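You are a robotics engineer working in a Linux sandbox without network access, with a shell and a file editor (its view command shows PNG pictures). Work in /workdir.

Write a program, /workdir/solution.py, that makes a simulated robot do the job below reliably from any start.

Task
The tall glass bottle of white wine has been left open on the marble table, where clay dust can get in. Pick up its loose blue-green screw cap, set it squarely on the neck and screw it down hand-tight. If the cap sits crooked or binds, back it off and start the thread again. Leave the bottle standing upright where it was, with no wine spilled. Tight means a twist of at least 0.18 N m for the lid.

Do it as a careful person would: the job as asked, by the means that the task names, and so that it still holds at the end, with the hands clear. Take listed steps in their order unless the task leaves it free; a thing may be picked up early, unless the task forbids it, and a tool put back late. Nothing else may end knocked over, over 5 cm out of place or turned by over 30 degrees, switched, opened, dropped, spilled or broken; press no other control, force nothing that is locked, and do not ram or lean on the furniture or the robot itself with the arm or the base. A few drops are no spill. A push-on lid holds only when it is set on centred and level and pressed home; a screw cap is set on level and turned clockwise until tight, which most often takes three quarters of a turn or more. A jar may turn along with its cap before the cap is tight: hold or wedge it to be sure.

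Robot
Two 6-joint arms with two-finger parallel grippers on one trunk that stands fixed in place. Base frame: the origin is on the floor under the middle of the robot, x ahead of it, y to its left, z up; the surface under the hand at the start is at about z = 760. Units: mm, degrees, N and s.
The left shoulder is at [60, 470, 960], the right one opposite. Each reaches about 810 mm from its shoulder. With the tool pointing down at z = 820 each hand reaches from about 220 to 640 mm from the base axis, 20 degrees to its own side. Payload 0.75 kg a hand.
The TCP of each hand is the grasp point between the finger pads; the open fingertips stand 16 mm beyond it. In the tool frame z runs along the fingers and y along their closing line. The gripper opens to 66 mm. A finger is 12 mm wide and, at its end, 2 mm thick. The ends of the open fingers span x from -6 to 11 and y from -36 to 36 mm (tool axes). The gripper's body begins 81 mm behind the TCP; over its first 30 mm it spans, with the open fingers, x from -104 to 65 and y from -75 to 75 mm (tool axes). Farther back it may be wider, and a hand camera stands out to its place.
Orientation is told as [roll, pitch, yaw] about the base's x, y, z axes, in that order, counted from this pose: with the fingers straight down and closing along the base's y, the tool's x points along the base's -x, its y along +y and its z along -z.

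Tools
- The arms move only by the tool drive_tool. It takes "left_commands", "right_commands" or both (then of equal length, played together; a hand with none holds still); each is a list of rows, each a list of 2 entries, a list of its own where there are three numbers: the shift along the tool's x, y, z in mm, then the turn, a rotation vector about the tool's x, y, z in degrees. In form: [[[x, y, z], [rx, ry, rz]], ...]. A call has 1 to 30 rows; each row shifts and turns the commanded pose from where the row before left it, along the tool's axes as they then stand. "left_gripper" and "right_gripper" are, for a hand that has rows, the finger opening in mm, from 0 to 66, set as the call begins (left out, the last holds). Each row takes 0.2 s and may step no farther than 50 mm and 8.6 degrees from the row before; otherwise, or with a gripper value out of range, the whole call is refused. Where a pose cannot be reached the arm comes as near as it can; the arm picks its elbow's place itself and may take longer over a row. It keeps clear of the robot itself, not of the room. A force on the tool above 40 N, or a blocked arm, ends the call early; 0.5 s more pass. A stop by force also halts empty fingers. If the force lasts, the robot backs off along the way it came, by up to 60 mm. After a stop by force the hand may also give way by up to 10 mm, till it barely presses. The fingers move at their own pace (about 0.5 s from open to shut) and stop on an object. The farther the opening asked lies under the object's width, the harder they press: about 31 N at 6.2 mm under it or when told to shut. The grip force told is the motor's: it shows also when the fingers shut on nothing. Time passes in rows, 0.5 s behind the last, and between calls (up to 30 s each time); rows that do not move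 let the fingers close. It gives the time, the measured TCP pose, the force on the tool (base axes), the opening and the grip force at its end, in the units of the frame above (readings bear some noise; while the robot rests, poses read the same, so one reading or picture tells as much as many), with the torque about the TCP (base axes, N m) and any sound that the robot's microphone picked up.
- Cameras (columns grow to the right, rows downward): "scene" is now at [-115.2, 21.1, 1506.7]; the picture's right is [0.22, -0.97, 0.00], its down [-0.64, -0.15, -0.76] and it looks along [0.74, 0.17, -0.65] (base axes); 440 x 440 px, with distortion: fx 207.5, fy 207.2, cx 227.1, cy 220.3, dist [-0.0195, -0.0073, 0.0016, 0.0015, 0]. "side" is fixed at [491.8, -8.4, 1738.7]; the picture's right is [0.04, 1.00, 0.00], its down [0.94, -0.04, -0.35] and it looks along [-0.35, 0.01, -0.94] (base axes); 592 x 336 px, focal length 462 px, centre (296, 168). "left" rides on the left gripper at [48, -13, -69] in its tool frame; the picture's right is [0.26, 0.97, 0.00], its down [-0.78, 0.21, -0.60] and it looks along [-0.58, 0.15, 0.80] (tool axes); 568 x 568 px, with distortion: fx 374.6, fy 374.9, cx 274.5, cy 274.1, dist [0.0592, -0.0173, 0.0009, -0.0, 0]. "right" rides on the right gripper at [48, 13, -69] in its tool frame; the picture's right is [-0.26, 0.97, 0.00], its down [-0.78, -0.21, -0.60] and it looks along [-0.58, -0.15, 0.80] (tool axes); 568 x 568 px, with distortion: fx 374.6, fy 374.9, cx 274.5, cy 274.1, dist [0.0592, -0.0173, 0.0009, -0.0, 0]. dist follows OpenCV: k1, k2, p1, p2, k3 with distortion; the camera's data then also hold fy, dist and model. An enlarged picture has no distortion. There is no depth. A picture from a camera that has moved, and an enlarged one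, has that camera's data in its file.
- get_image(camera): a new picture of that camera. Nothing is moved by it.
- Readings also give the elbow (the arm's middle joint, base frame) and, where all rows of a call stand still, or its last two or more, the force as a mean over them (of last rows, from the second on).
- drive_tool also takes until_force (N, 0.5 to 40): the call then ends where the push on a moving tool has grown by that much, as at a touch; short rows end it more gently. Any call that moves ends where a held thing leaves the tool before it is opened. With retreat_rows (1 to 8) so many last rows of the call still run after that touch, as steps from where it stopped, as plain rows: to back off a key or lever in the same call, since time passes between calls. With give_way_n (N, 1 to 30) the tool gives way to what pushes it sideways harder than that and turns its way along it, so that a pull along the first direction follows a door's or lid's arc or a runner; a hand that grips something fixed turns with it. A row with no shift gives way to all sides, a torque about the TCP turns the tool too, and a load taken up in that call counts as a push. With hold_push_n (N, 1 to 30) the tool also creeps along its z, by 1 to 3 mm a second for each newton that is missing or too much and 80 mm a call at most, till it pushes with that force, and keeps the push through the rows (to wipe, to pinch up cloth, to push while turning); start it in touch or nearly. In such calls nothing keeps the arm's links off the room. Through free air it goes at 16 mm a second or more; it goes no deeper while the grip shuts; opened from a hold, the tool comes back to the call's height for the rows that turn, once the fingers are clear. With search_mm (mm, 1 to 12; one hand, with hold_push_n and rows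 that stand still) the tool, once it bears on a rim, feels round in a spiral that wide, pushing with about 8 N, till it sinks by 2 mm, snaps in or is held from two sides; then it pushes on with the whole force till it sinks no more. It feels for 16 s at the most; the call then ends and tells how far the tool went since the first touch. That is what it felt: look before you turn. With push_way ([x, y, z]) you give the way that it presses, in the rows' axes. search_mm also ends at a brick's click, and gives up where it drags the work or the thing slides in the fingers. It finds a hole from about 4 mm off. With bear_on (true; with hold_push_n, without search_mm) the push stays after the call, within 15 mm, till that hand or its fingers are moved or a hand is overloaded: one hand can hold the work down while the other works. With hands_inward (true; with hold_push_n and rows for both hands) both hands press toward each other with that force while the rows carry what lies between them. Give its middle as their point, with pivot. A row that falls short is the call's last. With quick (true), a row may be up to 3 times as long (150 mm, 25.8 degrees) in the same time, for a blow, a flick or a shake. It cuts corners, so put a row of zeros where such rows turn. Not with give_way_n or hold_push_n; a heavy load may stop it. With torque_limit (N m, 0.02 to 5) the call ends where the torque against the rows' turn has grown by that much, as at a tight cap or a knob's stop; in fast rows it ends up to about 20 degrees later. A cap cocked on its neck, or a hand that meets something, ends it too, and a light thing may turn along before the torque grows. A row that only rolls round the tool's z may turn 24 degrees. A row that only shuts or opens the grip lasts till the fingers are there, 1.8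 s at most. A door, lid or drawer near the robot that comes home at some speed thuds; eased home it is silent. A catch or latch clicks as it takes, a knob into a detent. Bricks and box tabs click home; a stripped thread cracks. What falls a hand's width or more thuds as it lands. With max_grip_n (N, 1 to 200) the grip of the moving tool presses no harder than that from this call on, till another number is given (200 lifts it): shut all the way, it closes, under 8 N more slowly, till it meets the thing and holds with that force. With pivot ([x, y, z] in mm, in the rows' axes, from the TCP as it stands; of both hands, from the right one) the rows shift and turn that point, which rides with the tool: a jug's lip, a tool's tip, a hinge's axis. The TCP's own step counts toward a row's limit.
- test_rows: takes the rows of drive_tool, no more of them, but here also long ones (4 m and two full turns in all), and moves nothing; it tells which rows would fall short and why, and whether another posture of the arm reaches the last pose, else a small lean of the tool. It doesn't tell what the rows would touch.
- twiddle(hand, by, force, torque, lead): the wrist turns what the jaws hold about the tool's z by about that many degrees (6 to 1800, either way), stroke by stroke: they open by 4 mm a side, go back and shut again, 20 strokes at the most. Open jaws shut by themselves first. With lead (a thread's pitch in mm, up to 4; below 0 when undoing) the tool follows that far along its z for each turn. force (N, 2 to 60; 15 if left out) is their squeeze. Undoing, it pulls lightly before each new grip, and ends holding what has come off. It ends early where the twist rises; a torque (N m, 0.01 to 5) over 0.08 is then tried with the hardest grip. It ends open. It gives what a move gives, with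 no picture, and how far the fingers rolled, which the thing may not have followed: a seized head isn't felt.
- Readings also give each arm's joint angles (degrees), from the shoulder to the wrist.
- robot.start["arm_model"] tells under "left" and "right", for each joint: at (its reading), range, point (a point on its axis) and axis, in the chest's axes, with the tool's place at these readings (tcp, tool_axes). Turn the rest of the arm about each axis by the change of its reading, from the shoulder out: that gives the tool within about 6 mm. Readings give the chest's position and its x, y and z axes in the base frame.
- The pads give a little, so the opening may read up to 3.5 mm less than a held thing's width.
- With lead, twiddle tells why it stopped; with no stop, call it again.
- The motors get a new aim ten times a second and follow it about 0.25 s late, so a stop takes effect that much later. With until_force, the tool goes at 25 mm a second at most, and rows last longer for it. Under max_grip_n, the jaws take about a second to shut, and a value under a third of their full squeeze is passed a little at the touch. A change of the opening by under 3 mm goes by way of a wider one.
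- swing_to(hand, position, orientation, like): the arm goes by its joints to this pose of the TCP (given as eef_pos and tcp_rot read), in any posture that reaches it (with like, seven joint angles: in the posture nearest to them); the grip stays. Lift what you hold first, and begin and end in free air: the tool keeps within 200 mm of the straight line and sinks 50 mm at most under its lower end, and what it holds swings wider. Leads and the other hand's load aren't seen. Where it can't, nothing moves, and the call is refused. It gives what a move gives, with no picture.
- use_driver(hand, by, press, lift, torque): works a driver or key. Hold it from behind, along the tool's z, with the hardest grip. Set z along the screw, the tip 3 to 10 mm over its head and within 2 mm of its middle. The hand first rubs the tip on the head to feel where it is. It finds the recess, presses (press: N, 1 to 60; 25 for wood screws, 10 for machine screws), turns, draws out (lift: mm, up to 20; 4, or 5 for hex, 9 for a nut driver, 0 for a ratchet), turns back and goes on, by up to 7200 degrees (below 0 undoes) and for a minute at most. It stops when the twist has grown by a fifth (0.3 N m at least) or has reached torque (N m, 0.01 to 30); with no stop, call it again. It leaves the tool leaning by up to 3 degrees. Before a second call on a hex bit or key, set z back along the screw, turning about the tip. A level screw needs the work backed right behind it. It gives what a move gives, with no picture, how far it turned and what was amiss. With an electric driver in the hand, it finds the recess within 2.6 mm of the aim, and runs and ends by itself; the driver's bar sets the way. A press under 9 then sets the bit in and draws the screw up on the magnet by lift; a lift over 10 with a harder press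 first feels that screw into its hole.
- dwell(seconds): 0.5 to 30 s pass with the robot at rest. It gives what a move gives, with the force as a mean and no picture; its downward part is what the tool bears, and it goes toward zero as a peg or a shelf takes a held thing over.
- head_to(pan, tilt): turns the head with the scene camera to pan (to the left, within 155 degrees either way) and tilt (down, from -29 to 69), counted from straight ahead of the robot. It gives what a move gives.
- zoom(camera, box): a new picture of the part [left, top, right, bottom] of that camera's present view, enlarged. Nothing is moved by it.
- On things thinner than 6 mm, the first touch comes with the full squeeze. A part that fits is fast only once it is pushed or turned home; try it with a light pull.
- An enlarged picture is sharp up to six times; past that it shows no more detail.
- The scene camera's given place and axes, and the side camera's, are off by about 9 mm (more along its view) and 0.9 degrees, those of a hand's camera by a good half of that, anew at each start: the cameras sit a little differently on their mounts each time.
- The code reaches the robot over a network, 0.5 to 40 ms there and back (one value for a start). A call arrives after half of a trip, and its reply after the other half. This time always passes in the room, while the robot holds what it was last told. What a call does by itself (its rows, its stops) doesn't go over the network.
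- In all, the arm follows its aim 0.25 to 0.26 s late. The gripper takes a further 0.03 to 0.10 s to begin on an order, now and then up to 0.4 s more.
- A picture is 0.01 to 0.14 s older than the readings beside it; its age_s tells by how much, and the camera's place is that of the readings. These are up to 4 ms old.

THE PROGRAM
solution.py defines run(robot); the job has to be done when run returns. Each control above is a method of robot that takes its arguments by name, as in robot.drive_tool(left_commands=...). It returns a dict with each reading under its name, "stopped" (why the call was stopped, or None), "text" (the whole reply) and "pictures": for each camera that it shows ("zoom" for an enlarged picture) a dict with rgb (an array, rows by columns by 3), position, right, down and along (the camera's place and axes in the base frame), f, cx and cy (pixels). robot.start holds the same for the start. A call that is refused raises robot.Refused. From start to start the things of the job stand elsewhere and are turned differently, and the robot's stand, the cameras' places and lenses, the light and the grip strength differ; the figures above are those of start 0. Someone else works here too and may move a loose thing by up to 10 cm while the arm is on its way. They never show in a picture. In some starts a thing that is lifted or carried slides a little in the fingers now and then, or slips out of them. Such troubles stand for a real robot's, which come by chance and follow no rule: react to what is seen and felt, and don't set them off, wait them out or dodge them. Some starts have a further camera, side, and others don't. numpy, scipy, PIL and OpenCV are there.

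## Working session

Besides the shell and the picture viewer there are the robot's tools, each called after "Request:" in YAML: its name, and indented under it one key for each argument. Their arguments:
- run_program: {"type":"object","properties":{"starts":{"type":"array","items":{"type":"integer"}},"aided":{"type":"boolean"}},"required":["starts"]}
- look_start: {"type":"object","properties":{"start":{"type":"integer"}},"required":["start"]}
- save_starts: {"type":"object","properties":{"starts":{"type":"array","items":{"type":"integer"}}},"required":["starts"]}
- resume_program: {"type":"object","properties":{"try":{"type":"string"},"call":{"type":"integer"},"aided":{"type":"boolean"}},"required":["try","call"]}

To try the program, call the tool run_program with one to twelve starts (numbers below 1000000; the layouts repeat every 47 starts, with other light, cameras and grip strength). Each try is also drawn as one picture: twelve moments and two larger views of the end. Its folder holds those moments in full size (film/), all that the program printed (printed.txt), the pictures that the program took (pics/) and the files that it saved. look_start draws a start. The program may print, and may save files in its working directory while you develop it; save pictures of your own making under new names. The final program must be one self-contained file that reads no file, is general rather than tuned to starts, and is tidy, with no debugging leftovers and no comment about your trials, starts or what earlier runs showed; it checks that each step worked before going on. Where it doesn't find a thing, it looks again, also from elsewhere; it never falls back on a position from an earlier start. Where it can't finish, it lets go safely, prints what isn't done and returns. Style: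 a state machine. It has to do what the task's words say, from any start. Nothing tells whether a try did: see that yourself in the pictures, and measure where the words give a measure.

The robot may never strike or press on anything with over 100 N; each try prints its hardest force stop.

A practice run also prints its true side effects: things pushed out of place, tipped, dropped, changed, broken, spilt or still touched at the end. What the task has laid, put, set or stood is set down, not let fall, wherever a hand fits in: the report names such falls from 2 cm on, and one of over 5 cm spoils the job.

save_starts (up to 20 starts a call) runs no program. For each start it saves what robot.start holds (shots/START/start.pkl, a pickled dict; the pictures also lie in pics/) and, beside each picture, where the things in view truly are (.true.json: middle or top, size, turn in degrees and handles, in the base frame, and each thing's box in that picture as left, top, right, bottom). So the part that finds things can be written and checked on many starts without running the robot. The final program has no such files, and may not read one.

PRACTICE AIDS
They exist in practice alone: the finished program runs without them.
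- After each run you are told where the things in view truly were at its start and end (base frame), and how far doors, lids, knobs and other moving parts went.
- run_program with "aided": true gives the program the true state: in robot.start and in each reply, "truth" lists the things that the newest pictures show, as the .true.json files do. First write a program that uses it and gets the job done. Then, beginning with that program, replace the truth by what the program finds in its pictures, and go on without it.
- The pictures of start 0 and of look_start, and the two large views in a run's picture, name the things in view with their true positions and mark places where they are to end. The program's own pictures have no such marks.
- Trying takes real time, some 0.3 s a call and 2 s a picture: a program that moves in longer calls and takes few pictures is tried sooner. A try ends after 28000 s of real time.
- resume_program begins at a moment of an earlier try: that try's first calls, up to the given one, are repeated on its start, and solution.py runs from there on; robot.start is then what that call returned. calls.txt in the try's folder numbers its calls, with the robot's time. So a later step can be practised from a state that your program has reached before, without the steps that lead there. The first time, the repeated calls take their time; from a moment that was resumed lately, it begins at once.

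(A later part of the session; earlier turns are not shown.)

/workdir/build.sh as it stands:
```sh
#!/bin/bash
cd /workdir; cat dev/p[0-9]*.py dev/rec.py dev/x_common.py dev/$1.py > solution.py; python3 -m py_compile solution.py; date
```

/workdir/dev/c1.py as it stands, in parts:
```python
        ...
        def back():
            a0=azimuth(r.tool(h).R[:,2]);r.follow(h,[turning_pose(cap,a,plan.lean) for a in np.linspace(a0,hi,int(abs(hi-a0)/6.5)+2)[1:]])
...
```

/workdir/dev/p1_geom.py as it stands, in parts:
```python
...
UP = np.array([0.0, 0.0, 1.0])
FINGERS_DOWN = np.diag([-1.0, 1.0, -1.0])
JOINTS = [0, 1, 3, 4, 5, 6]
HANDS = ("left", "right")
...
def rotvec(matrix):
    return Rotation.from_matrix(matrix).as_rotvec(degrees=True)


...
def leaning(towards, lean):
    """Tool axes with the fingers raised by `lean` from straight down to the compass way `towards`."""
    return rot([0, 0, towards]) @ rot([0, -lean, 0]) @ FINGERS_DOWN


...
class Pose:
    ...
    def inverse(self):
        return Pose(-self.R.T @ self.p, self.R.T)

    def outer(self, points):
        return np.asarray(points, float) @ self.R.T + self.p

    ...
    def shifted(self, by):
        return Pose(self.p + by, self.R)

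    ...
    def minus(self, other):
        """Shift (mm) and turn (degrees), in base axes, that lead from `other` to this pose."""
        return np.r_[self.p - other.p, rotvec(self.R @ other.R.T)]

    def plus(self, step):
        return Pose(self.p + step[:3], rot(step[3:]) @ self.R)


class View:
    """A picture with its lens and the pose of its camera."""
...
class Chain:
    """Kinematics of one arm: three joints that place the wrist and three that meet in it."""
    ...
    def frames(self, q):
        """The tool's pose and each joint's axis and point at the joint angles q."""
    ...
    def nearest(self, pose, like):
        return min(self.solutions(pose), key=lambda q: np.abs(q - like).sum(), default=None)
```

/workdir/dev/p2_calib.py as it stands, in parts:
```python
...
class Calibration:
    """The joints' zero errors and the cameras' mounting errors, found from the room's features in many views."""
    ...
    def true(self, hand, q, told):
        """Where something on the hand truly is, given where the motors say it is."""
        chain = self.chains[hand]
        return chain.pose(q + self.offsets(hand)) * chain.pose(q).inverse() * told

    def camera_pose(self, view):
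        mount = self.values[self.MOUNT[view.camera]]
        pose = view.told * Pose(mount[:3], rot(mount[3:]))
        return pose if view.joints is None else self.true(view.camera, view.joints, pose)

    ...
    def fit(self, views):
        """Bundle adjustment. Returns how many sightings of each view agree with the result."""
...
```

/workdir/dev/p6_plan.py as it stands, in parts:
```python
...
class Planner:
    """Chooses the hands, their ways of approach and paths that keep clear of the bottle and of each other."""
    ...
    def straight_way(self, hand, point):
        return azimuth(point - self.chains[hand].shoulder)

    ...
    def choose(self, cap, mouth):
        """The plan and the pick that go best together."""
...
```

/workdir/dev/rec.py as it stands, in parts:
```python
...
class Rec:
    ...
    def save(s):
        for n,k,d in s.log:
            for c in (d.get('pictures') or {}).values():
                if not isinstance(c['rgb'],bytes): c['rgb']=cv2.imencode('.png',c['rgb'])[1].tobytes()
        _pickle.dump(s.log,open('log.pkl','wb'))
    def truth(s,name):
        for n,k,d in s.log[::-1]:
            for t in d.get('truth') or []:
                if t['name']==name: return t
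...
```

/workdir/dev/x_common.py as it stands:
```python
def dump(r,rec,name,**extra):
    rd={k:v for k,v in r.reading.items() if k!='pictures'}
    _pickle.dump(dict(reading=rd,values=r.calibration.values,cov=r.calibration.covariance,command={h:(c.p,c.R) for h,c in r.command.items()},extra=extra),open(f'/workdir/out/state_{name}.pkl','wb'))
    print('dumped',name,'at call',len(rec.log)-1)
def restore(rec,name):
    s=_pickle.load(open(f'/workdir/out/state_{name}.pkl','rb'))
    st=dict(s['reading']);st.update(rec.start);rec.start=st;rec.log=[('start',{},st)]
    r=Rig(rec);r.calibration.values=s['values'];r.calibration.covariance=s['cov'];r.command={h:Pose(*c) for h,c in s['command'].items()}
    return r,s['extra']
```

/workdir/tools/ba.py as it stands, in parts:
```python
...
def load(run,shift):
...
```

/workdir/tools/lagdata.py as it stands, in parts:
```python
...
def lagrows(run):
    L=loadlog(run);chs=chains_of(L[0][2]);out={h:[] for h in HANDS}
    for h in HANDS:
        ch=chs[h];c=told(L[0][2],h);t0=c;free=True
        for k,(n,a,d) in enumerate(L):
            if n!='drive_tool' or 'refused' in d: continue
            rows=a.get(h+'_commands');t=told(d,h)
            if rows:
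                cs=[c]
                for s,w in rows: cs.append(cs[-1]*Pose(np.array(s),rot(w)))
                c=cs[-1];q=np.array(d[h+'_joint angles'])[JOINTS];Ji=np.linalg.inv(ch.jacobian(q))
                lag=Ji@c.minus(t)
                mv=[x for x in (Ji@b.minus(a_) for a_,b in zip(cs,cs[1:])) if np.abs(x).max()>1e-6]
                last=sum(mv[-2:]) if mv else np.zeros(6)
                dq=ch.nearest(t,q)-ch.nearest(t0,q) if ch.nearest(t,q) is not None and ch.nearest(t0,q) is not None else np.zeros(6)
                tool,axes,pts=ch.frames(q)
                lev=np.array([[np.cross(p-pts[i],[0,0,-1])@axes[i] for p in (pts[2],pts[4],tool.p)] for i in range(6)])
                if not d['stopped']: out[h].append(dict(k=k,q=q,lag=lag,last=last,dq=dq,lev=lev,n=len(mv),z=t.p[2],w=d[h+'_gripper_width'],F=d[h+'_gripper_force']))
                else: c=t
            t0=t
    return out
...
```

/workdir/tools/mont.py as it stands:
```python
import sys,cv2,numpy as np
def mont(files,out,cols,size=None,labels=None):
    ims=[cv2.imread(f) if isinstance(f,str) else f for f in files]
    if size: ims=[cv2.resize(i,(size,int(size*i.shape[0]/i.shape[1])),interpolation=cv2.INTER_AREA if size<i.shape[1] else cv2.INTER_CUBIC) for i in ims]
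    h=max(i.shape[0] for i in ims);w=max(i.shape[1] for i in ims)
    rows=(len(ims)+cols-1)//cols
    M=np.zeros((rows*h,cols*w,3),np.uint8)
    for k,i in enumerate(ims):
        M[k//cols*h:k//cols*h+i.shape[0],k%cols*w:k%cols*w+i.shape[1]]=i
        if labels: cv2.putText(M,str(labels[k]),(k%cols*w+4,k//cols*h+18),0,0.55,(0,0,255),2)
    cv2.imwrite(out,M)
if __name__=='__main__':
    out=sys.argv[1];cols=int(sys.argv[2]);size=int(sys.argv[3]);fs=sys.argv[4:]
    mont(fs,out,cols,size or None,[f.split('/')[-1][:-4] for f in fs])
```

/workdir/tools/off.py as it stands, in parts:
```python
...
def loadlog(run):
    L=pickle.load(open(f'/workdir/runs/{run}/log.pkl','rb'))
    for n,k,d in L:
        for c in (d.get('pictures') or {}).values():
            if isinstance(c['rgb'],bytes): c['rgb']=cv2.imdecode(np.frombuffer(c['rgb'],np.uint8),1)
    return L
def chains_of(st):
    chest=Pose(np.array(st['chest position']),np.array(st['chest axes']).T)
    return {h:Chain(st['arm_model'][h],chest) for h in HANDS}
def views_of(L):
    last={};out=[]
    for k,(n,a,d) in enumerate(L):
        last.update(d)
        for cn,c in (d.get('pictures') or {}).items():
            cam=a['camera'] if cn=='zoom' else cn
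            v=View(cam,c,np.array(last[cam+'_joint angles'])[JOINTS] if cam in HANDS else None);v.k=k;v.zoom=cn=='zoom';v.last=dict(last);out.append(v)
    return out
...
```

```bash
cd /workdir && cp dev/p3_rig.py out/p3_rig_old.py && cat > dev/p3_rig.py <<'E'


# ---------------------------------------------------------------- the robot

OUT_OF_REACH = "out of reach"


class Trouble(Exception):
    """A step did not work out."""


class Arm:
    """One arm in terms of true tool poses. Its commands lead each joint by what friction holds it back."""

    def __init__(self, rig, name):
        self.rig, self.name, self.chain = rig, name, rig.chains[name]
        self.command = self.told()
        self.learned = np.zeros((2, 6))

    def read(self, what):
        return np.array(self.rig.reading[f"{self.name}_{what}"])

    def told(self):
        turn = Rotation.from_euler("xyz", self.read("tcp_rot"), degrees=True).as_matrix()
        return Pose(self.read("eef_pos"), turn @ FINGERS_DOWN)

    def joints(self):
        return self.read("joint angles")[JOINTS]

    def opening(self):
        return float(self.read("gripper_width"))

    def offsets(self):
        return self.rig.calibration.offsets(self.name)

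    def tool(self):
        return self.rig.calibration.true(self.name, self.joints(), self.told())

    def posture(self, told=None):
        """True joint angles, finer than their readings, for the told pose or one near it."""
        q = self.joints()
        for _ in range(2):
            miss = (told or self.told()).minus(self.chain.pose(q))
            q = q + np.linalg.lstsq(np.r_[self.chain.jacobian(q), 0.03 * np.eye(6)], np.r_[miss, np.zeros(6)], rcond=None)[0]
        return q + self.offsets()

    def postures(self, poses):
        """True joint angles along true poses, each nearest to the one before."""
        out, q = [], self.posture()
        for pose in poses:
            q = self.chain.nearest(pose, q)
            if q is None:
                raise Trouble(f"the {self.name} arm cannot reach {np.round(pose.p)}")
            out.append(q)
        return out

    def leads(self, q):
        """How far a command must lead each joint to move it down (first row) or up (second row)."""
        lever = np.hypot(*(self.chain.frames(q)[2][4] - self.chain.shoulder)[:2]) - 250
        middle, half = [0, -0.0035 * lever, -0.1, 0, 0, 0], [0.15, 0.8 + 0.0017 * lever, 0.5, 0.2, 0.3, 0.2]
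        return middle + np.outer([-1, 1], half) + self.learned

    def aims(self, route, speed):
        """Aims through true postures at `speed` mm a row, and the sense in which each joint moves last."""
        q, aims, sense = self.posture(), [], np.zeros(6, int)
        lead = self.posture(self.command) - q
        for goal in route:
            fine = [self.chain.pose(between) for between in np.linspace(q, goal, 9)]
            steps = 8 * np.array([b.minus(a) for a, b in zip(fine, fine[1:])])
            count = max(np.linalg.norm(steps[:, :3], axis=1).max() / speed, np.abs(goal - q).max() / 9,
                        np.linalg.norm(steps[:, 3:], axis=1).max() / min(7.0, 0.4 * speed + 2))
            moving = np.abs(goal - q) > 0.02
            sense[moving] = np.sign(goal - q)[moving]
            for between in np.linspace(q, goal, int(count) + 2)[1:]:
                lead = np.where(sense, np.choose(sense > 0, self.leads(between)), lead)
                aims.append(self.chain.pose(between + lead - self.offsets()))
            q = goal
        return aims, sense

    def rows(self, aims):
        rows, last = [], self.command
        for aim in aims:
            way = aim.minus(last)
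            count = int(max(np.linalg.norm(way[:3]) / 48, np.linalg.norm(way[3:]) / 8.3)) + 1
            poses = [last.plus(way * share) for share in np.linspace(0, 1, count + 1)]
            steps = [a.inverse() * b for a, b in zip(poses, poses[1:])]
            rows += [[step.p.tolist(), rotvec(step.R).tolist()] for step in steps]
            last = aim
        return rows

    def drive(self, aims, **options):
        """Play aims (poses as the motors count them). Returns why it stopped, if it did."""
        return self.rig.drive({self: aims}, **options)

    def go(self, route, speed=30.0, learn=0.0):
        """Move through true postures; `learn` is the share of the last miss that is put down to friction."""
        aims, sense = self.aims(route, speed)
        before, stopped = self.posture(), self.drive(aims)
        if stopped and stopped != OUT_OF_REACH:
            raise Trouble(f"the {self.name} arm was stopped: {stopped}")
        if not stopped:
            miss = (route[-1] - self.posture()) * sense
            miss = np.where(np.abs(self.posture() - before) < 0.05, np.maximum(miss, 0.15), miss)
            self.learned[(sense > 0).astype(int), range(6)] += learn * sense * np.clip(miss, -0.8, 0.8)
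            self.learned = np.clip(self.learned, -1.2, 1.2)
        return stopped

    def swing(self, route):
        """Go by the joints. Past a straight wrist the robot has to find its own way."""
        if self.go(route, learn=0.5):
            q = route[-1] - self.offsets()
            aim = self.chain.pose(q)
            turn = Rotation.from_matrix(aim.R @ FINGERS_DOWN).as_euler("xyz", degrees=True)
            stopped = self.rig.call("swing_to", hand=self.name, position=aim.p.tolist(), orientation=turn.tolist(),
                                    like=np.insert(q, 2, 0.0).tolist())["stopped"]
            self.command = self.told() if stopped else aim
            if stopped:
                raise Trouble(f"the {self.name} arm was stopped: {stopped}")

    def line(self, goal, speed=15.0, learn=0.5):
        """Go straight to a true pose."""
        start = self.tool()
        way = goal.minus(start)
        count = int(max(np.linalg.norm(way[:3]) / speed, np.linalg.norm(way[3:]) / 5)) + 1
        route = self.postures([start.plus(way * share) for share in np.linspace(0, 1, count + 1)[1:]])
        self.go(route, 1.6 * speed + 8, learn)

    def correct(self, goal, height, learn=0.7):
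        """One small move toward a true pose. The sticky lifting joints rest while the height is good enough."""
        q, miss = self.posture(), goal.minus(self.tool())
        weights = np.array([3, 3, 1.5 if abs(miss[2]) > height else 0.2, 1.2, 1.2, 1.2])
        jacobian, free = self.chain.jacobian(q) * weights[:, None], np.ones(6)
        for least in (0, 0.06, 0.06):
            step = np.linalg.lstsq(np.r_[jacobian * free, 0.3 * np.eye(6)], np.r_[miss * weights, np.zeros(6)], rcond=None)[0]
            free *= np.abs(step) > least * np.array([0.5, 2, 2.5, 1.5, 1.5, 3])
        self.go([q + step * free], 8.0, learn)

    def settle(self, goal, across=0.7, height=1.5, tries=8):
        """Correct the command until the tool stands at a true pose. Returns what is missing."""
        for _ in range(tries):
            miss = goal.minus(self.tool())
            if np.hypot(*miss[:2]) < across and abs(miss[2]) < height and np.linalg.norm(miss[3:]) < 1.5:
                break
            self.correct(goal, height)
        return goal.minus(self.tool())

    def ease(self):
        """Stop straining against friction and against what the hand holds or touches."""
        q = self.posture()
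        self.drive([self.chain.pose(q + self.leads(q).mean(0) - self.offsets())])

    def grip(self, opening):
        """Set the fingers and wait for them. Returns the opening that they reach."""
        self.drive([self.command] * 3, **{f"{self.name}_gripper": opening})
        return self.opening()


class Rig:
    """The robot's arms, cameras and latest readings."""

    def __init__(self, robot):
        self.robot, self.reading = robot, dict(robot.start)
        chest = Pose(np.array(self.reading["chest position"]), np.array(self.reading["chest axes"]).T)
        self.chains = {hand: Chain(self.reading["arm_model"][hand], chest) for hand in HANDS}
        self.calibration = Calibration(self.chains)
        self.arms = {hand: Arm(self, hand) for hand in HANDS}

    def call(self, control, **arguments):
        reply = getattr(self.robot, control)(**arguments)
        self.reading.update(reply)
        return reply

    def look(self, camera, box=None):
        if box is None:
            picture = self.call("get_image", camera=camera)["pictures"][camera]
        else:
            picture = self.call("zoom", camera=camera, box=[float(b) for b in box])["pictures"]["zoom"]
        view = View(camera, picture, self.arms[camera].joints() if camera in HANDS else None)
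        view.pose = self.calibration.camera_pose(view)
        return view

    def drive(self, aims, **options):
        """Play the aims of one arm or of both. Returns why it stopped, if it did."""
        rows = {arm: arm.rows(path) for arm, path in aims.items()}
        length, stopped = max(map(len, rows.values())), None
        for first in range(0, length, 30):
            part = {f"{arm.name}_commands": (own + [[[0, 0, 0], [0, 0, 0]]] * (length - len(own)))[first:first + 30]
                    for arm, own in rows.items()}
            reply = self.call("drive_tool", **part, **options)
            stopped = reply["stopped"] or (OUT_OF_REACH if OUT_OF_REACH in reply["text"] else None)
            if stopped:
                break
        for arm, path in aims.items():
            arm.command = arm.told() if stopped else path[-1]
        return stopped
E
cat > dev/f1.py <<'E'
def run(robot):
    rec=Rec(robot);r=Rig(rec);P=Planner(r.chains);rng=np.random.default_rng(1);out=open('diag.txt','w')
    try:
        for h,s in (('right',1),('left',-1)):
            a=r.arms[h];B=np.array([400,-s*60,1130.]);way=P.straight_way(h,B)+20*s
            G=Pose(B,leaning(way,45));a.swing([P.posture(h,G)]);print(h,'swing',G.minus(a.tool()).round(1),file=out)
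            for i in range(12):
                g=G.shifted(rng.normal(size=3)*([12,12,12] if i%2 else [1.5,1.5,3]));e=[]
                if i%2: a.line(g)
                for n in range(8):
                    m=g.minus(a.tool());e.append('(%.1f %.1f)'%(np.hypot(*m[:2]),m[2]))
                    if np.hypot(*m[:2])<.6 and abs(m[2])<1.5: break
                    a.correct(g,1.5)
                print(' '.join(e),np.linalg.norm(m[3:]).round(1),file=out)
                if i%2: G=Pose(g.p*.5+B*.5,G.R);a.line(G)
            print(a.learned.round(1).tolist(),file=out)
            for rep in range(2):
                a.line(G.shifted(15*UP));a.settle(G.shifted(10*UP));z=a.tool().p[2];e=[]
                for i in range(10):
                    z-=2.5;a.correct(Pose(np.r_[G.p[:2],z],G.R),0,learn=np.array([.7,0,0,.7,.7,.7]));m=Pose(np.r_[G.p[:2],z],G.R).minus(a.tool());e.append('(%.1f %.1f)'%(np.hypot(*m[:2]),m[2]))
                print('down',' '.join(e),file=out)
            a.swing([P.posture(h,Pose(np.array([280,-s*250,1160.]),leaning(0,10)))])
    finally: rec.save();out.close()
E
./build.sh f1
```

```text
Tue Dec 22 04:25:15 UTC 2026
```

Request:
run_program:
  starts: [96,98]
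  aided: true

```text
start 96: the program ran to its end; ended at 118 s after 144 calls; force stops 0; side effects: none; picture: runs/022_start96/film.png
truly, at the start (base frame, mm): white wine bottle middle [408.0, 55.0, 908.0], turned 3.0 degrees; lid middle [370.0, -20.0, 772.0], turned -180.0 degrees; unfired clay tile middle [450.0, -535.0, 765.0], turned 174.0 degrees; calliper leg middle [329.0, -647.0, 766.0], turned to 0.0 degrees (shut 0.0, open 60.0); calliper wing nut middle [255.0, -670.0, 774.0], turned to 0.0 degrees (shut 0.0, open 180.0); glaze jar lid middle [580.0, 120.0, 844.0], turned -90.0 degrees
truly, at the end (base frame, mm): white wine bottle middle [408.0, 55.0, 908.0], turned 3.0 degrees
truly, parts that move: calliper leg turns from 0 (shut) to 60 (open) degrees: 0 at the start, 0 to 0 on the way, 0 at the end; calliper wing nut turns from 0 (shut) to 180 (open) degrees: 0 at the start, 0 to 0 on the way, 0 at the end; banding wheel top turns from 0 (shut) to 360 (open) degrees: 0 at the start, 0 to 0 on the way, 0 at the end

start 98: the program ran to its end; ended at 151 s after 182 calls; force stops 0; side effects: none; picture: runs/022_start98/film.png
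truly, at the start (base frame, mm): white wine bottle middle [402.0, 67.0, 908.0], turned 128.0 degrees; lid middle [370.0, -120.0, 772.0], turned 180.0 degrees; stirring stick middle [579.0, -130.0, 853.0], turned -177.0 degrees; glaze jar lid middle [580.0, 20.0, 844.0], turned -90.0 degrees
truly, at the end (base frame, mm): white wine bottle middle [402.0, 67.0, 908.0], turned 128.0 degrees; lid middle [370.0, -120.0, 772.0], turned 180.0 degrees
truly, parts that move: small spray bottle trigger turns from 0 (shut) to 20 (open) degrees: -0 at the start, -0 to -0 on the way, -0 at the end
```

```bash
cd /workdir && cat runs/022_start96/diag.txt runs/022_start98/diag.txt
```

```text
right swing [-0.8 -0.7  4.7  0.8  0.  -0.1]
(0.6 5.7) (0.7 1.2) (0.5 0.3) 0.5
(1.1 3.2) (0.4 1.7) (0.4 -0.6) 0.7
(2.0 1.5) (2.0 2.1) (1.5 -0.1) (0.5 0.6) 0.2
(0.6 2.2) (1.0 1.1) (0.6 1.2) (1.0 -2.3) (1.3 -0.1) (1.2 -1.3) (0.4 0.6) 0.1
(1.3 -0.4) (1.4 -0.2) (1.7 1.0) (0.4 0.3) 0.3
(1.1 -0.3) (1.0 -0.4) (0.8 -0.2) (0.7 -0.9) (0.5 0.1) 0.3
(0.1 1.1) 0.2
(0.3 0.2) 0.3
(4.5 -0.6) (0.6 -0.6) (1.0 0.2) (0.5 -0.4) 0.2
(0.9 0.0) (1.0 0.1) (0.5 0.6) 0.1
(4.7 0.2) (0.5 -0.2) 0.3
(0.5 -0.1) 0.1
[[-0.2, -0.4, -0.2, 0.9, -0.0, -0.2], [-0.1, -0.3, 0.1, 0.6, -0.1, -0.3]]
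down (0.1 0.0) (0.9 -0.4) (1.2 -0.3) (0.4 1.6) (0.8 1.0) (0.8 1.1) (0.6 1.7) (0.7 0.3) (0.9 0.5) (1.0 -1.2)
down (0.6 -0.3) (0.5 -0.8) (0.9 -1.0) (1.0 -1.3) (0.5 -0.1) (0.2 0.1) (0.4 -1.6) (1.2 -0.2) (1.2 -0.6) (0.7 0.9)
left swing [ 0.3 -1.4 -0.6  0.3 -0.1 -0.2]
(3.9 -0.1) (2.0 -0.2) (1.5 0.7) (0.3 0.5) 0.2
(1.1 -0.3) (1.3 -0.7) (1.5 0.2) (0.8 -1.1) (0.8 0.9) (0.7 2.1) (0.9 1.7) (0.9 -0.6) 0.1
(1.9 -1.4) (1.7 0.2) (1.1 0.8) (1.4 0.1) (1.0 0.3) (0.8 0.1) (0.4 -1.1) 0.1
(0.6 -0.8) 0.3
(0.9 1.0) (0.4 -0.7) 0.4
(1.0 0.4) (1.5 1.9) (1.0 1.3) (1.4 -3.5) (0.7 0.8) (1.0 2.0) (0.6 -0.9) (0.2 0.7) 0.1
(3.0 4.8) (0.6 0.6) (0.9 -1.3) (0.3 0.3) 0.4
(1.3 1.4) (0.9 1.7) (0.3 -0.8) 0.1
(0.4 -3.4) (0.4 0.5) 0.1
(1.0 0.2) (0.4 -0.5) 0.1
(1.3 -3.7) (0.8 3.3) (1.3 2.3) (0.7 -2.7) (0.6 1.3) 0.2
(0.8 -0.6) (0.8 2.0) (0.3 1.7) (1.0 1.4) (1.1 -0.5) (0.6 -0.6) 0.2
[[0.2, 0.3, -0.5, -0.2, -0.0, 0.4], [0.2, 0.4, -0.6, -0.3, 0.1, 0.2]]
down (0.6 -1.6) (0.2 0.8) (0.2 -0.8) (0.9 -0.5) (0.1 -1.4) (0.2 -2.1) (1.4 -1.6) (0.9 -1.0) (0.9 -0.1) (0.6 -1.7)
down (0.5 -0.9) (0.5 -2.9) (0.8 -5.0) (1.1 -4.2) (1.8 -2.0) (1.0 -1.8) (0.5 -1.2) (0.5 0.5) (0.4 0.9) (0.2 1.3)
right swing [ 1.2  0.8  0.2 -0.  -0.1 -0.2]
(2.7 1.2) (0.5 -2.3) (0.6 0.2) 0.2
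(1.0 -1.9) (0.7 -0.6) (2.1 -1.3) (1.4 -0.2) (2.0 1.7) (1.0 2.5) (1.5 2.3) (0.9 0.7) 0.1
(1.2 2.1) (1.4 0.4) (0.5 -0.4) 0.3
(3.2 0.3) (1.5 1.0) (0.8 0.0) (1.1 -0.3) (1.1 0.6) (1.1 0.3) (2.3 0.5) (0.4 0.5) 0.2
(1.7 -3.1) (2.3 0.1) (0.5 -0.3) 0.2
(1.0 0.3) (0.8 0.4) (1.3 -0.6) (1.2 -0.3) (0.5 -1.2) 0.2
(1.5 -0.6) (0.4 -1.3) 0.2
(1.7 -1.2) (1.3 -1.2) (1.5 -0.4) (0.1 2.4) (0.3 1.4) 0.3
(4.7 0.4) (1.3 -1.7) (1.4 0.1) (0.7 -0.0) (0.7 0.5) (0.6 0.9) 0.4
(0.3 1.6) (2.9 -5.9) (2.0 -3.9) (0.5 3.3) (1.5 2.0) (1.6 0.0) (0.5 -0.4) 0.3
(2.4 4.3) (2.0 1.2) (1.7 -1.3) (1.3 2.3) (0.8 1.8) (0.9 1.1) (1.3 -1.6) (1.2 -1.0) 0.6
(0.8 -0.5) (0.3 -0.5) 0.4
[[0.2, -0.0, -0.0, -0.1, -0.4, 0.2], [0.4, 0.3, -0.1, -0.4, -0.2, 0.0]]
down (0.6 -1.6) (0.7 -2.6) (0.5 -1.2) (0.6 -0.0) (0.9 2.0) (1.2 0.7) (0.6 -1.8) (0.5 0.1) (0.6 -1.4) (0.7 -0.6)
down (0.5 0.7) (0.7 2.2) (0.8 -0.4) (1.5 -0.5) (1.0 0.1) (0.8 0.3) (0.4 0.8) (2.9 -0.2) (1.0 -0.4) (0.7 -0.9)
left swing [ 1.1 -2.8 -3.2  0.1 -0.2  0.1]
(5.3 -2.7) (2.1 -3.2) (1.3 -0.8) (0.7 -0.4) (1.5 -1.8) (0.4 -0.9) 0.2
(0.9 2.2) (1.4 1.5) (0.8 -0.9) (2.4 -1.7) (1.1 0.2) (0.9 0.5) (1.0 2.0) (0.5 0.9) 0.4
(3.0 -1.8) (0.7 -2.2) (2.2 -2.6) (0.8 2.5) (0.9 2.3) (0.6 -0.3) 0.3
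(1.5 -3.5) (1.0 -0.5) (1.3 0.0) (1.3 1.2) (2.2 0.3) (0.3 -2.7) (1.0 -1.8) (1.6 1.8) 0.4
(1.9 -1.1) (1.3 -1.0) (1.8 -0.6) (0.7 0.2) (1.8 -2.4) (1.2 -2.1) (1.0 0.9) (1.1 1.7) 0.4
(1.4 -1.4) (0.4 -1.1) 0.4
(0.8 3.3) (0.6 -0.1) 0.3
(1.0 -1.3) (1.6 -1.5) (1.4 -0.1) (1.2 -0.0) (0.4 -0.0) 0.3
(0.3 -0.2) 0.5
(2.4 -3.2) (1.2 -1.7) (0.9 0.7) (0.5 0.0) 0.3
(2.1 -4.0) (0.4 0.3) 0.3
(2.0 1.1) (1.5 0.8) (0.5 2.5) (0.4 1.3) 0.3
[[0.2, 0.2, -0.2, -0.4, -0.5, 0.1], [0.3, 0.2, 0.0, -0.4, -0.3, 0.4]]
down (0.6 -1.2) (0.8 2.8) (0.7 0.2) (0.7 2.1) (0.7 1.8) (0.6 0.2) (2.5 3.8) (2.4 2.8) (2.2 2.0) (1.1 -1.9)
down (0.8 1.0) (0.5 -1.2) (0.6 -1.7) (0.7 -1.3) (1.0 -2.1) (0.9 -1.6) (0.4 -2.5) (0.5 -1.7) (0.9 0.1) (0.6 0.2)
```

```bash
cd /workdir && cat >> tools/off.py <<'E'
def tagged(run,calib=True):
    L=loadlog(run);ch=chains_of(L[0][2]);V=[v for v in views_of(L) if v.camera!='side' and v.k>0]
    for v in V:
        v.tag=L[v.k][1].get('tag');v.truth={}
        for n,a,d in L[:v.k+1]:
            for t in d.get('truth') or []: v.truth[t['name']]=t
    c=Calibration(ch);f=f'/workdir/runs/{run}/cal.pkl'
    import os
    if calib:
        if os.path.exists(f): c.values=pickle.load(open(f,'rb'))
        else: c.fit([v for v in V if v.tag in('survey','tile')]);pickle.dump(c.values,open(f,'wb'))
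    for v in V:
        v.pose=c.camera_pose(v)
        if v.camera in HANDS: v.tool=c.true(v.camera,v.joints,told(v.last,v.camera));v.opening=v.last[v.camera+'_gripper_width']
    return L,V,c
def sheet(imgs,cols,size,out='/workdir/out/a.png',labels=None):
    w,h=size if isinstance(size,tuple) else (size,size)
    imgs=[cv2.resize(i,(w,h),interpolation=cv2.INTER_AREA if i.shape[0]>h else cv2.INTER_CUBIC) for i in imgs]
    if labels:
        for i,l in zip(imgs,labels): cv2.putText(i,str(l),(3,13),0,.45,(255,255,255),3);cv2.putText(i,str(l),(3,13),0,.45,(255,0,0),1)
    imgs+= [np.zeros_like(imgs[0])]*(-len(imgs)%cols)
    cv2.imwrite(out,np.vstack([np.hstack(imgs[i:i+cols]) for i in range(0,len(imgs),cols)])[...,::-1])
E
python3 - <<'E'
exec(open('/workdir/tools/off.py').read())
im=[];lb=[]
for run in ('021_start95','021_start102'):
    L,V,c=tagged(run);seen=set()
    for v in V:
        if v.tag in('prepick','near','shut','standby','prehold','hover22','seated','done') and v.tag not in seen: seen.add(v.tag);im.append(v.rgb);lb.append(v.tag)
sheet(im,4,400,labels=lb)
E
```

```text
(no output)
```

View /workdir/out/a.png

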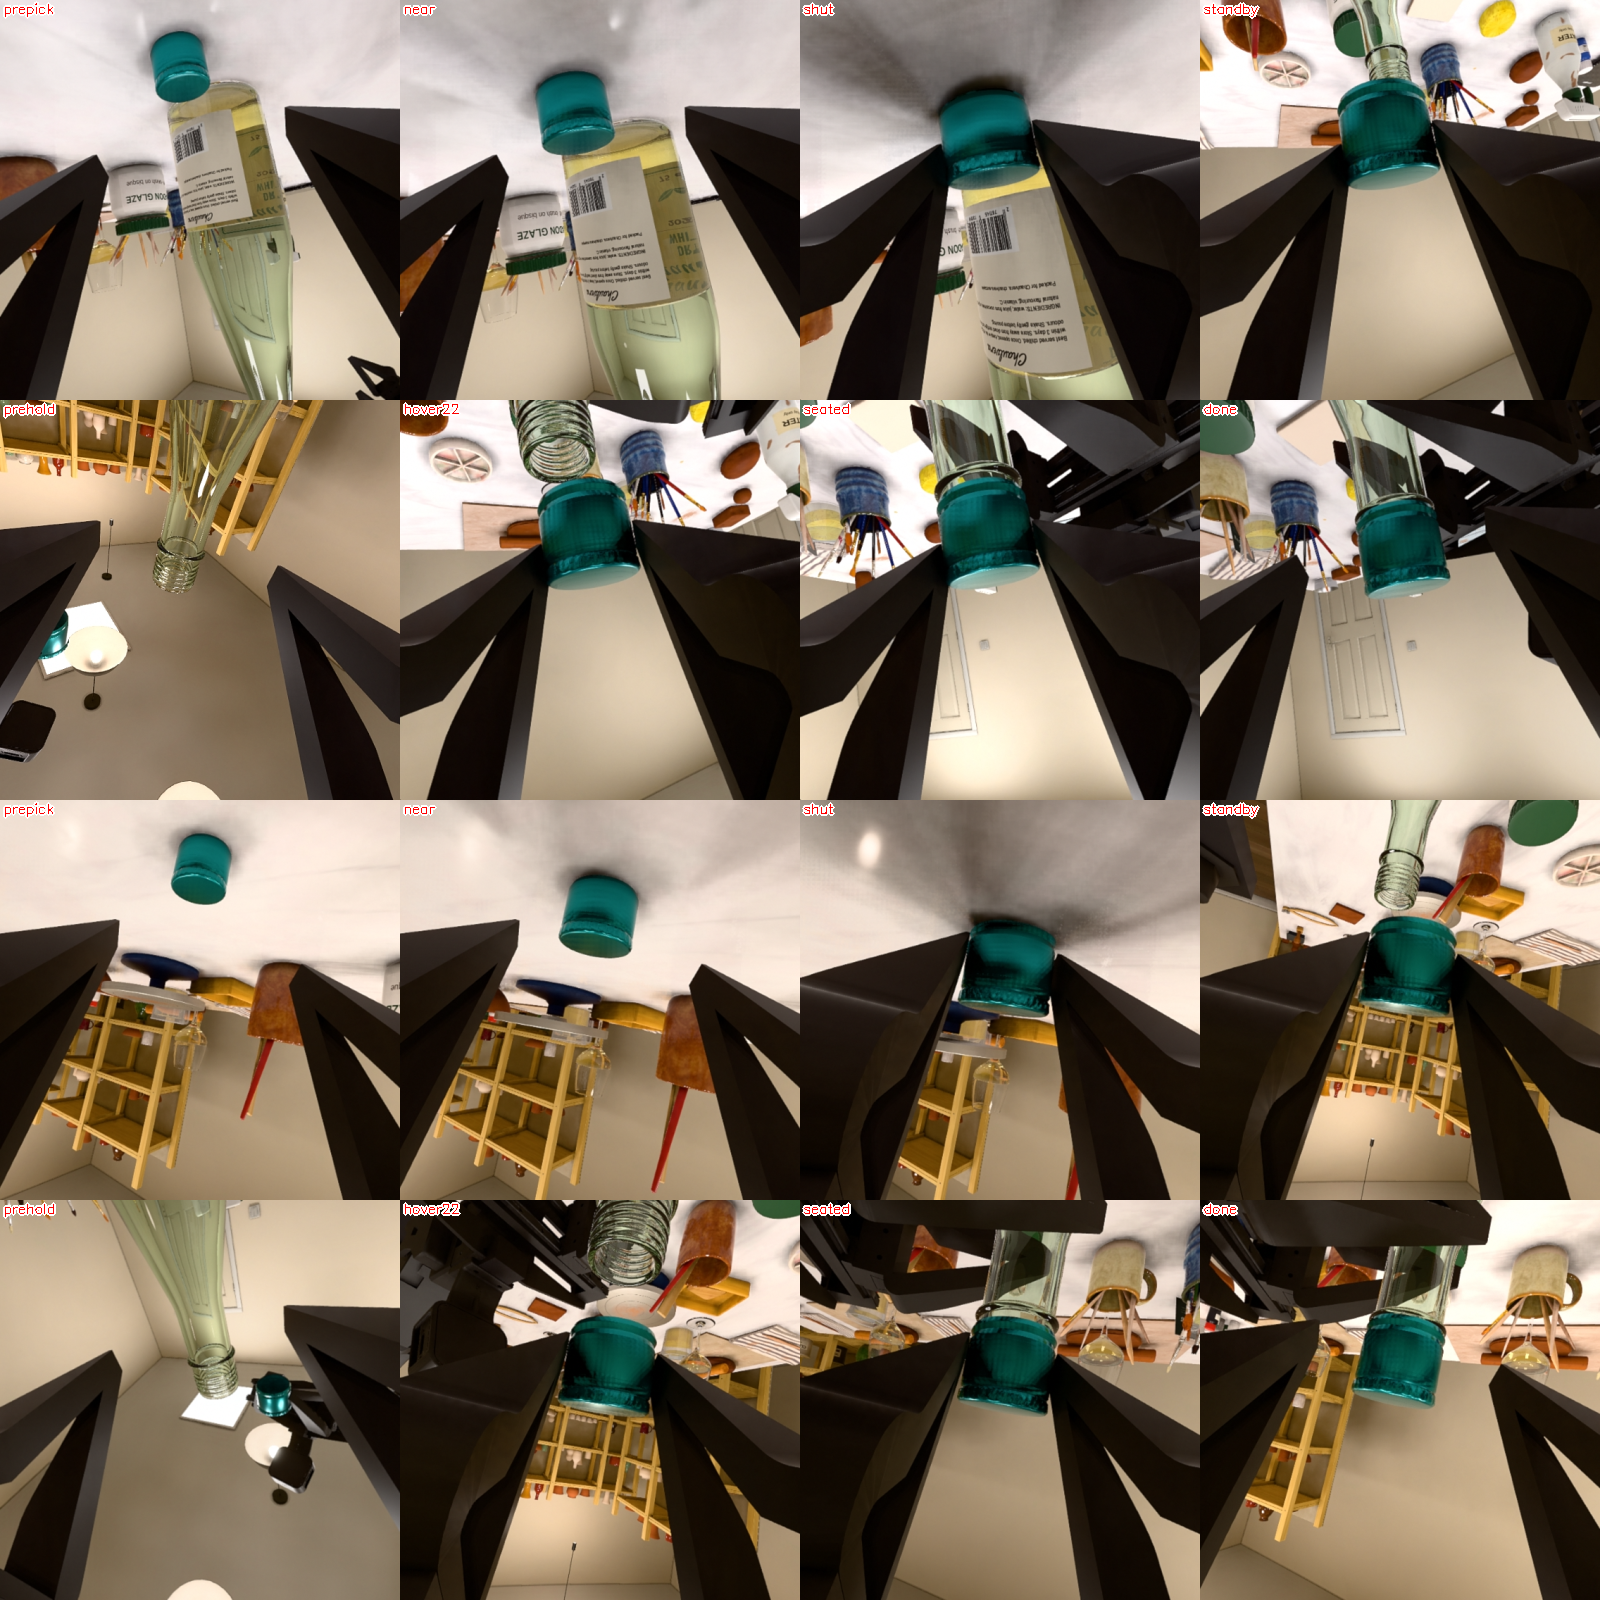

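```bash
cd /workdir && python3 - <<'E'
exec(open('/workdir/tools/off.py').read())
im=[];lb=[]
for run in ('021_start95','021_start102','021_start98'):
    L,V,c=tagged(run);seen=set()
    for v in V:
        if v.tag in('hold','zhover9','zseated') and v.tag not in seen: seen.add(v.tag);im.append(v.rgb);lb.append(v.tag)
print([(v.tag,v.size) for v in V if v.zoom])
sheet(im,3,500,labels=lb)
E
```

```text
[('tile', array([440, 440])), ('tile', array([440, 440])), ('bottle', array([440, 440])), ('cap', array([440, 440])), ('bottle2', array([440, 440])), ('zhover22', array([568, 568])), ('zhover22', array([568, 568])), ('zhover22', array([568, 568])), ('zhover9', array([568, 568])), ('zretry', array([568, 568])), ('zseated', array([568, 568])), ('zdone', array([568, 568])), ('end', array([440, 440]))]
```

View /workdir/out/a.png

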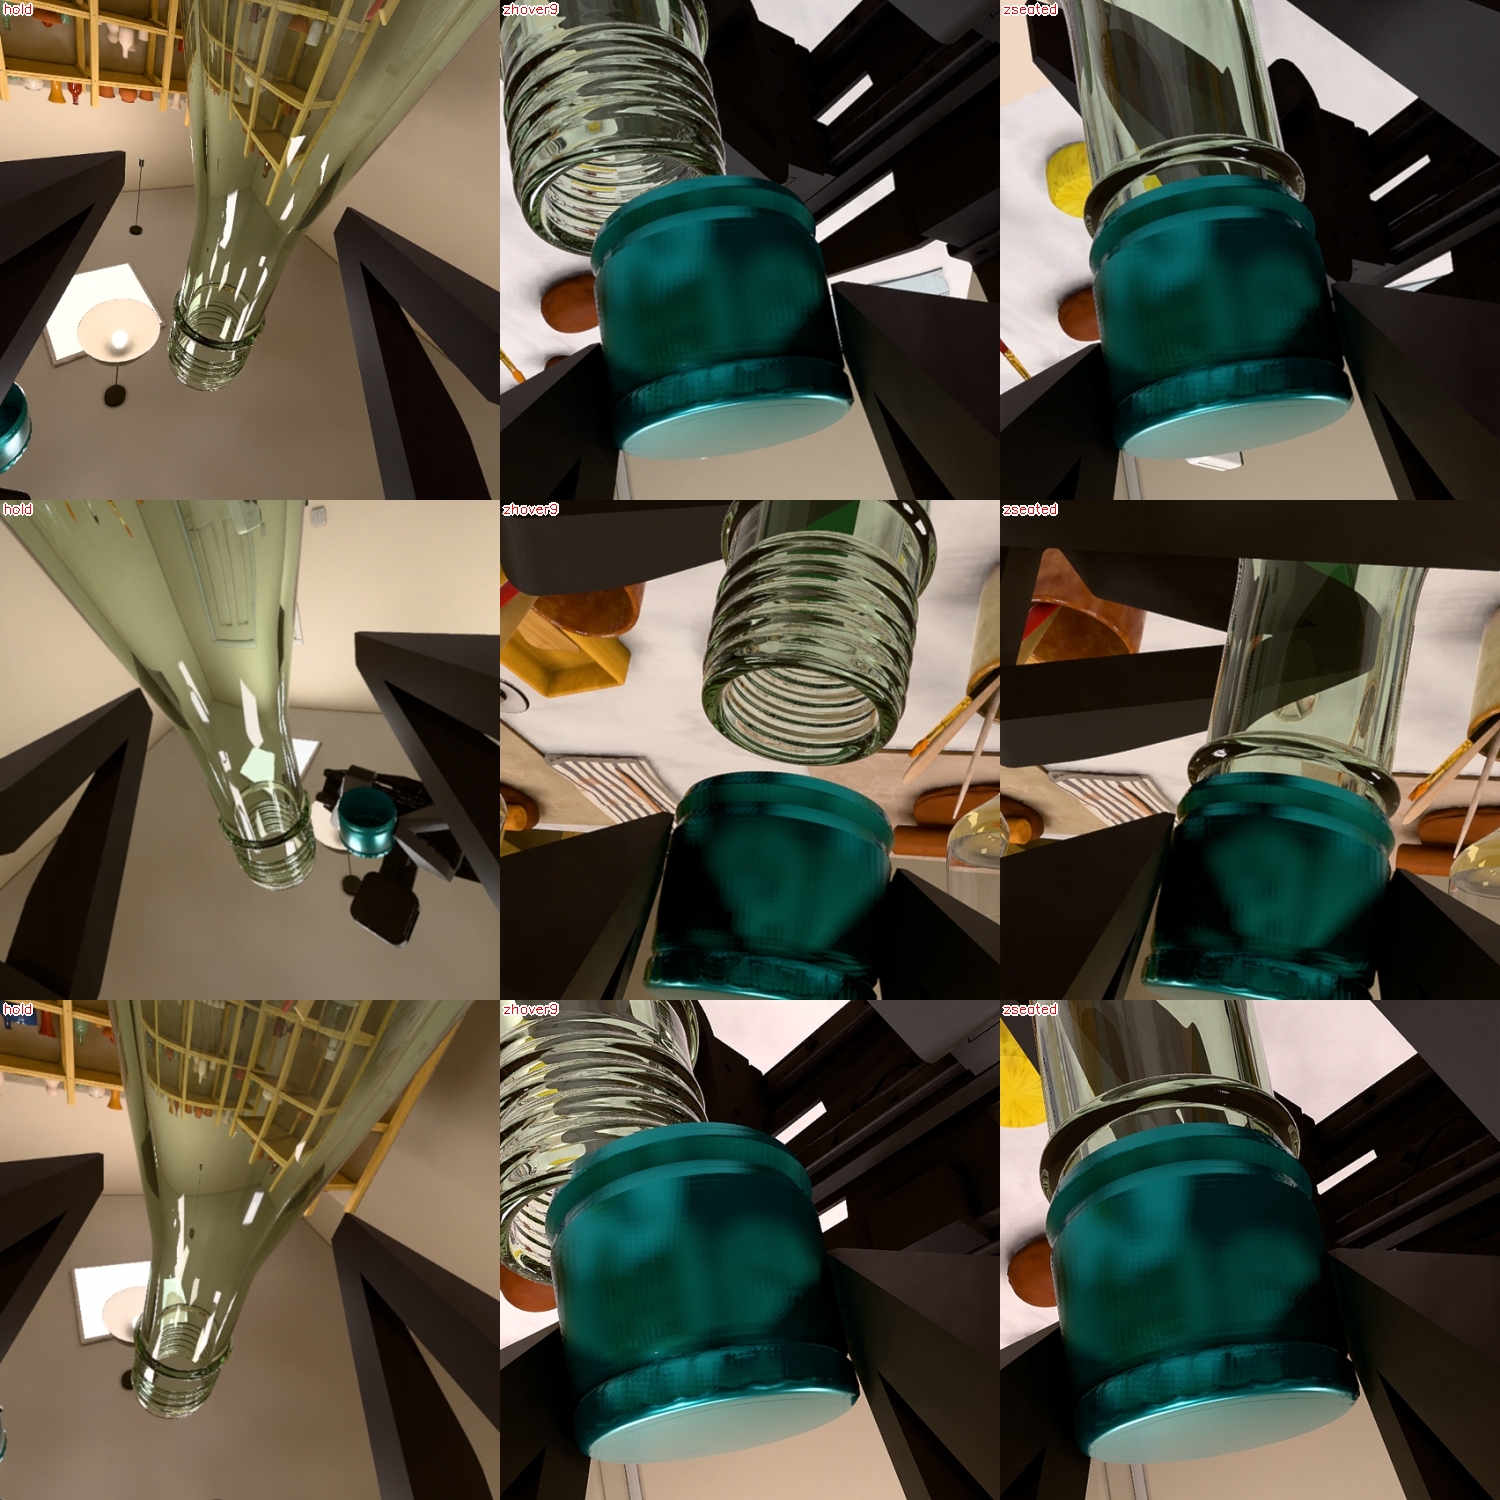

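```bash
cd /workdir && python3 - <<'E'
exec(open('/workdir/tools/off.py').read())
im=[];lb=[]
for run in ('021_start95','021_start96','021_start102','021_start98'):
    L,V,c=tagged(run);seen=set()
    for v in V:
        if v.tag in('scene','bottle','bottle2','end') and v.tag not in seen: seen.add(v.tag);im.append(v.rgb);lb.append(v.tag)
sheet(im,4,400,labels=lb)
E
```

```text
(no output)
```

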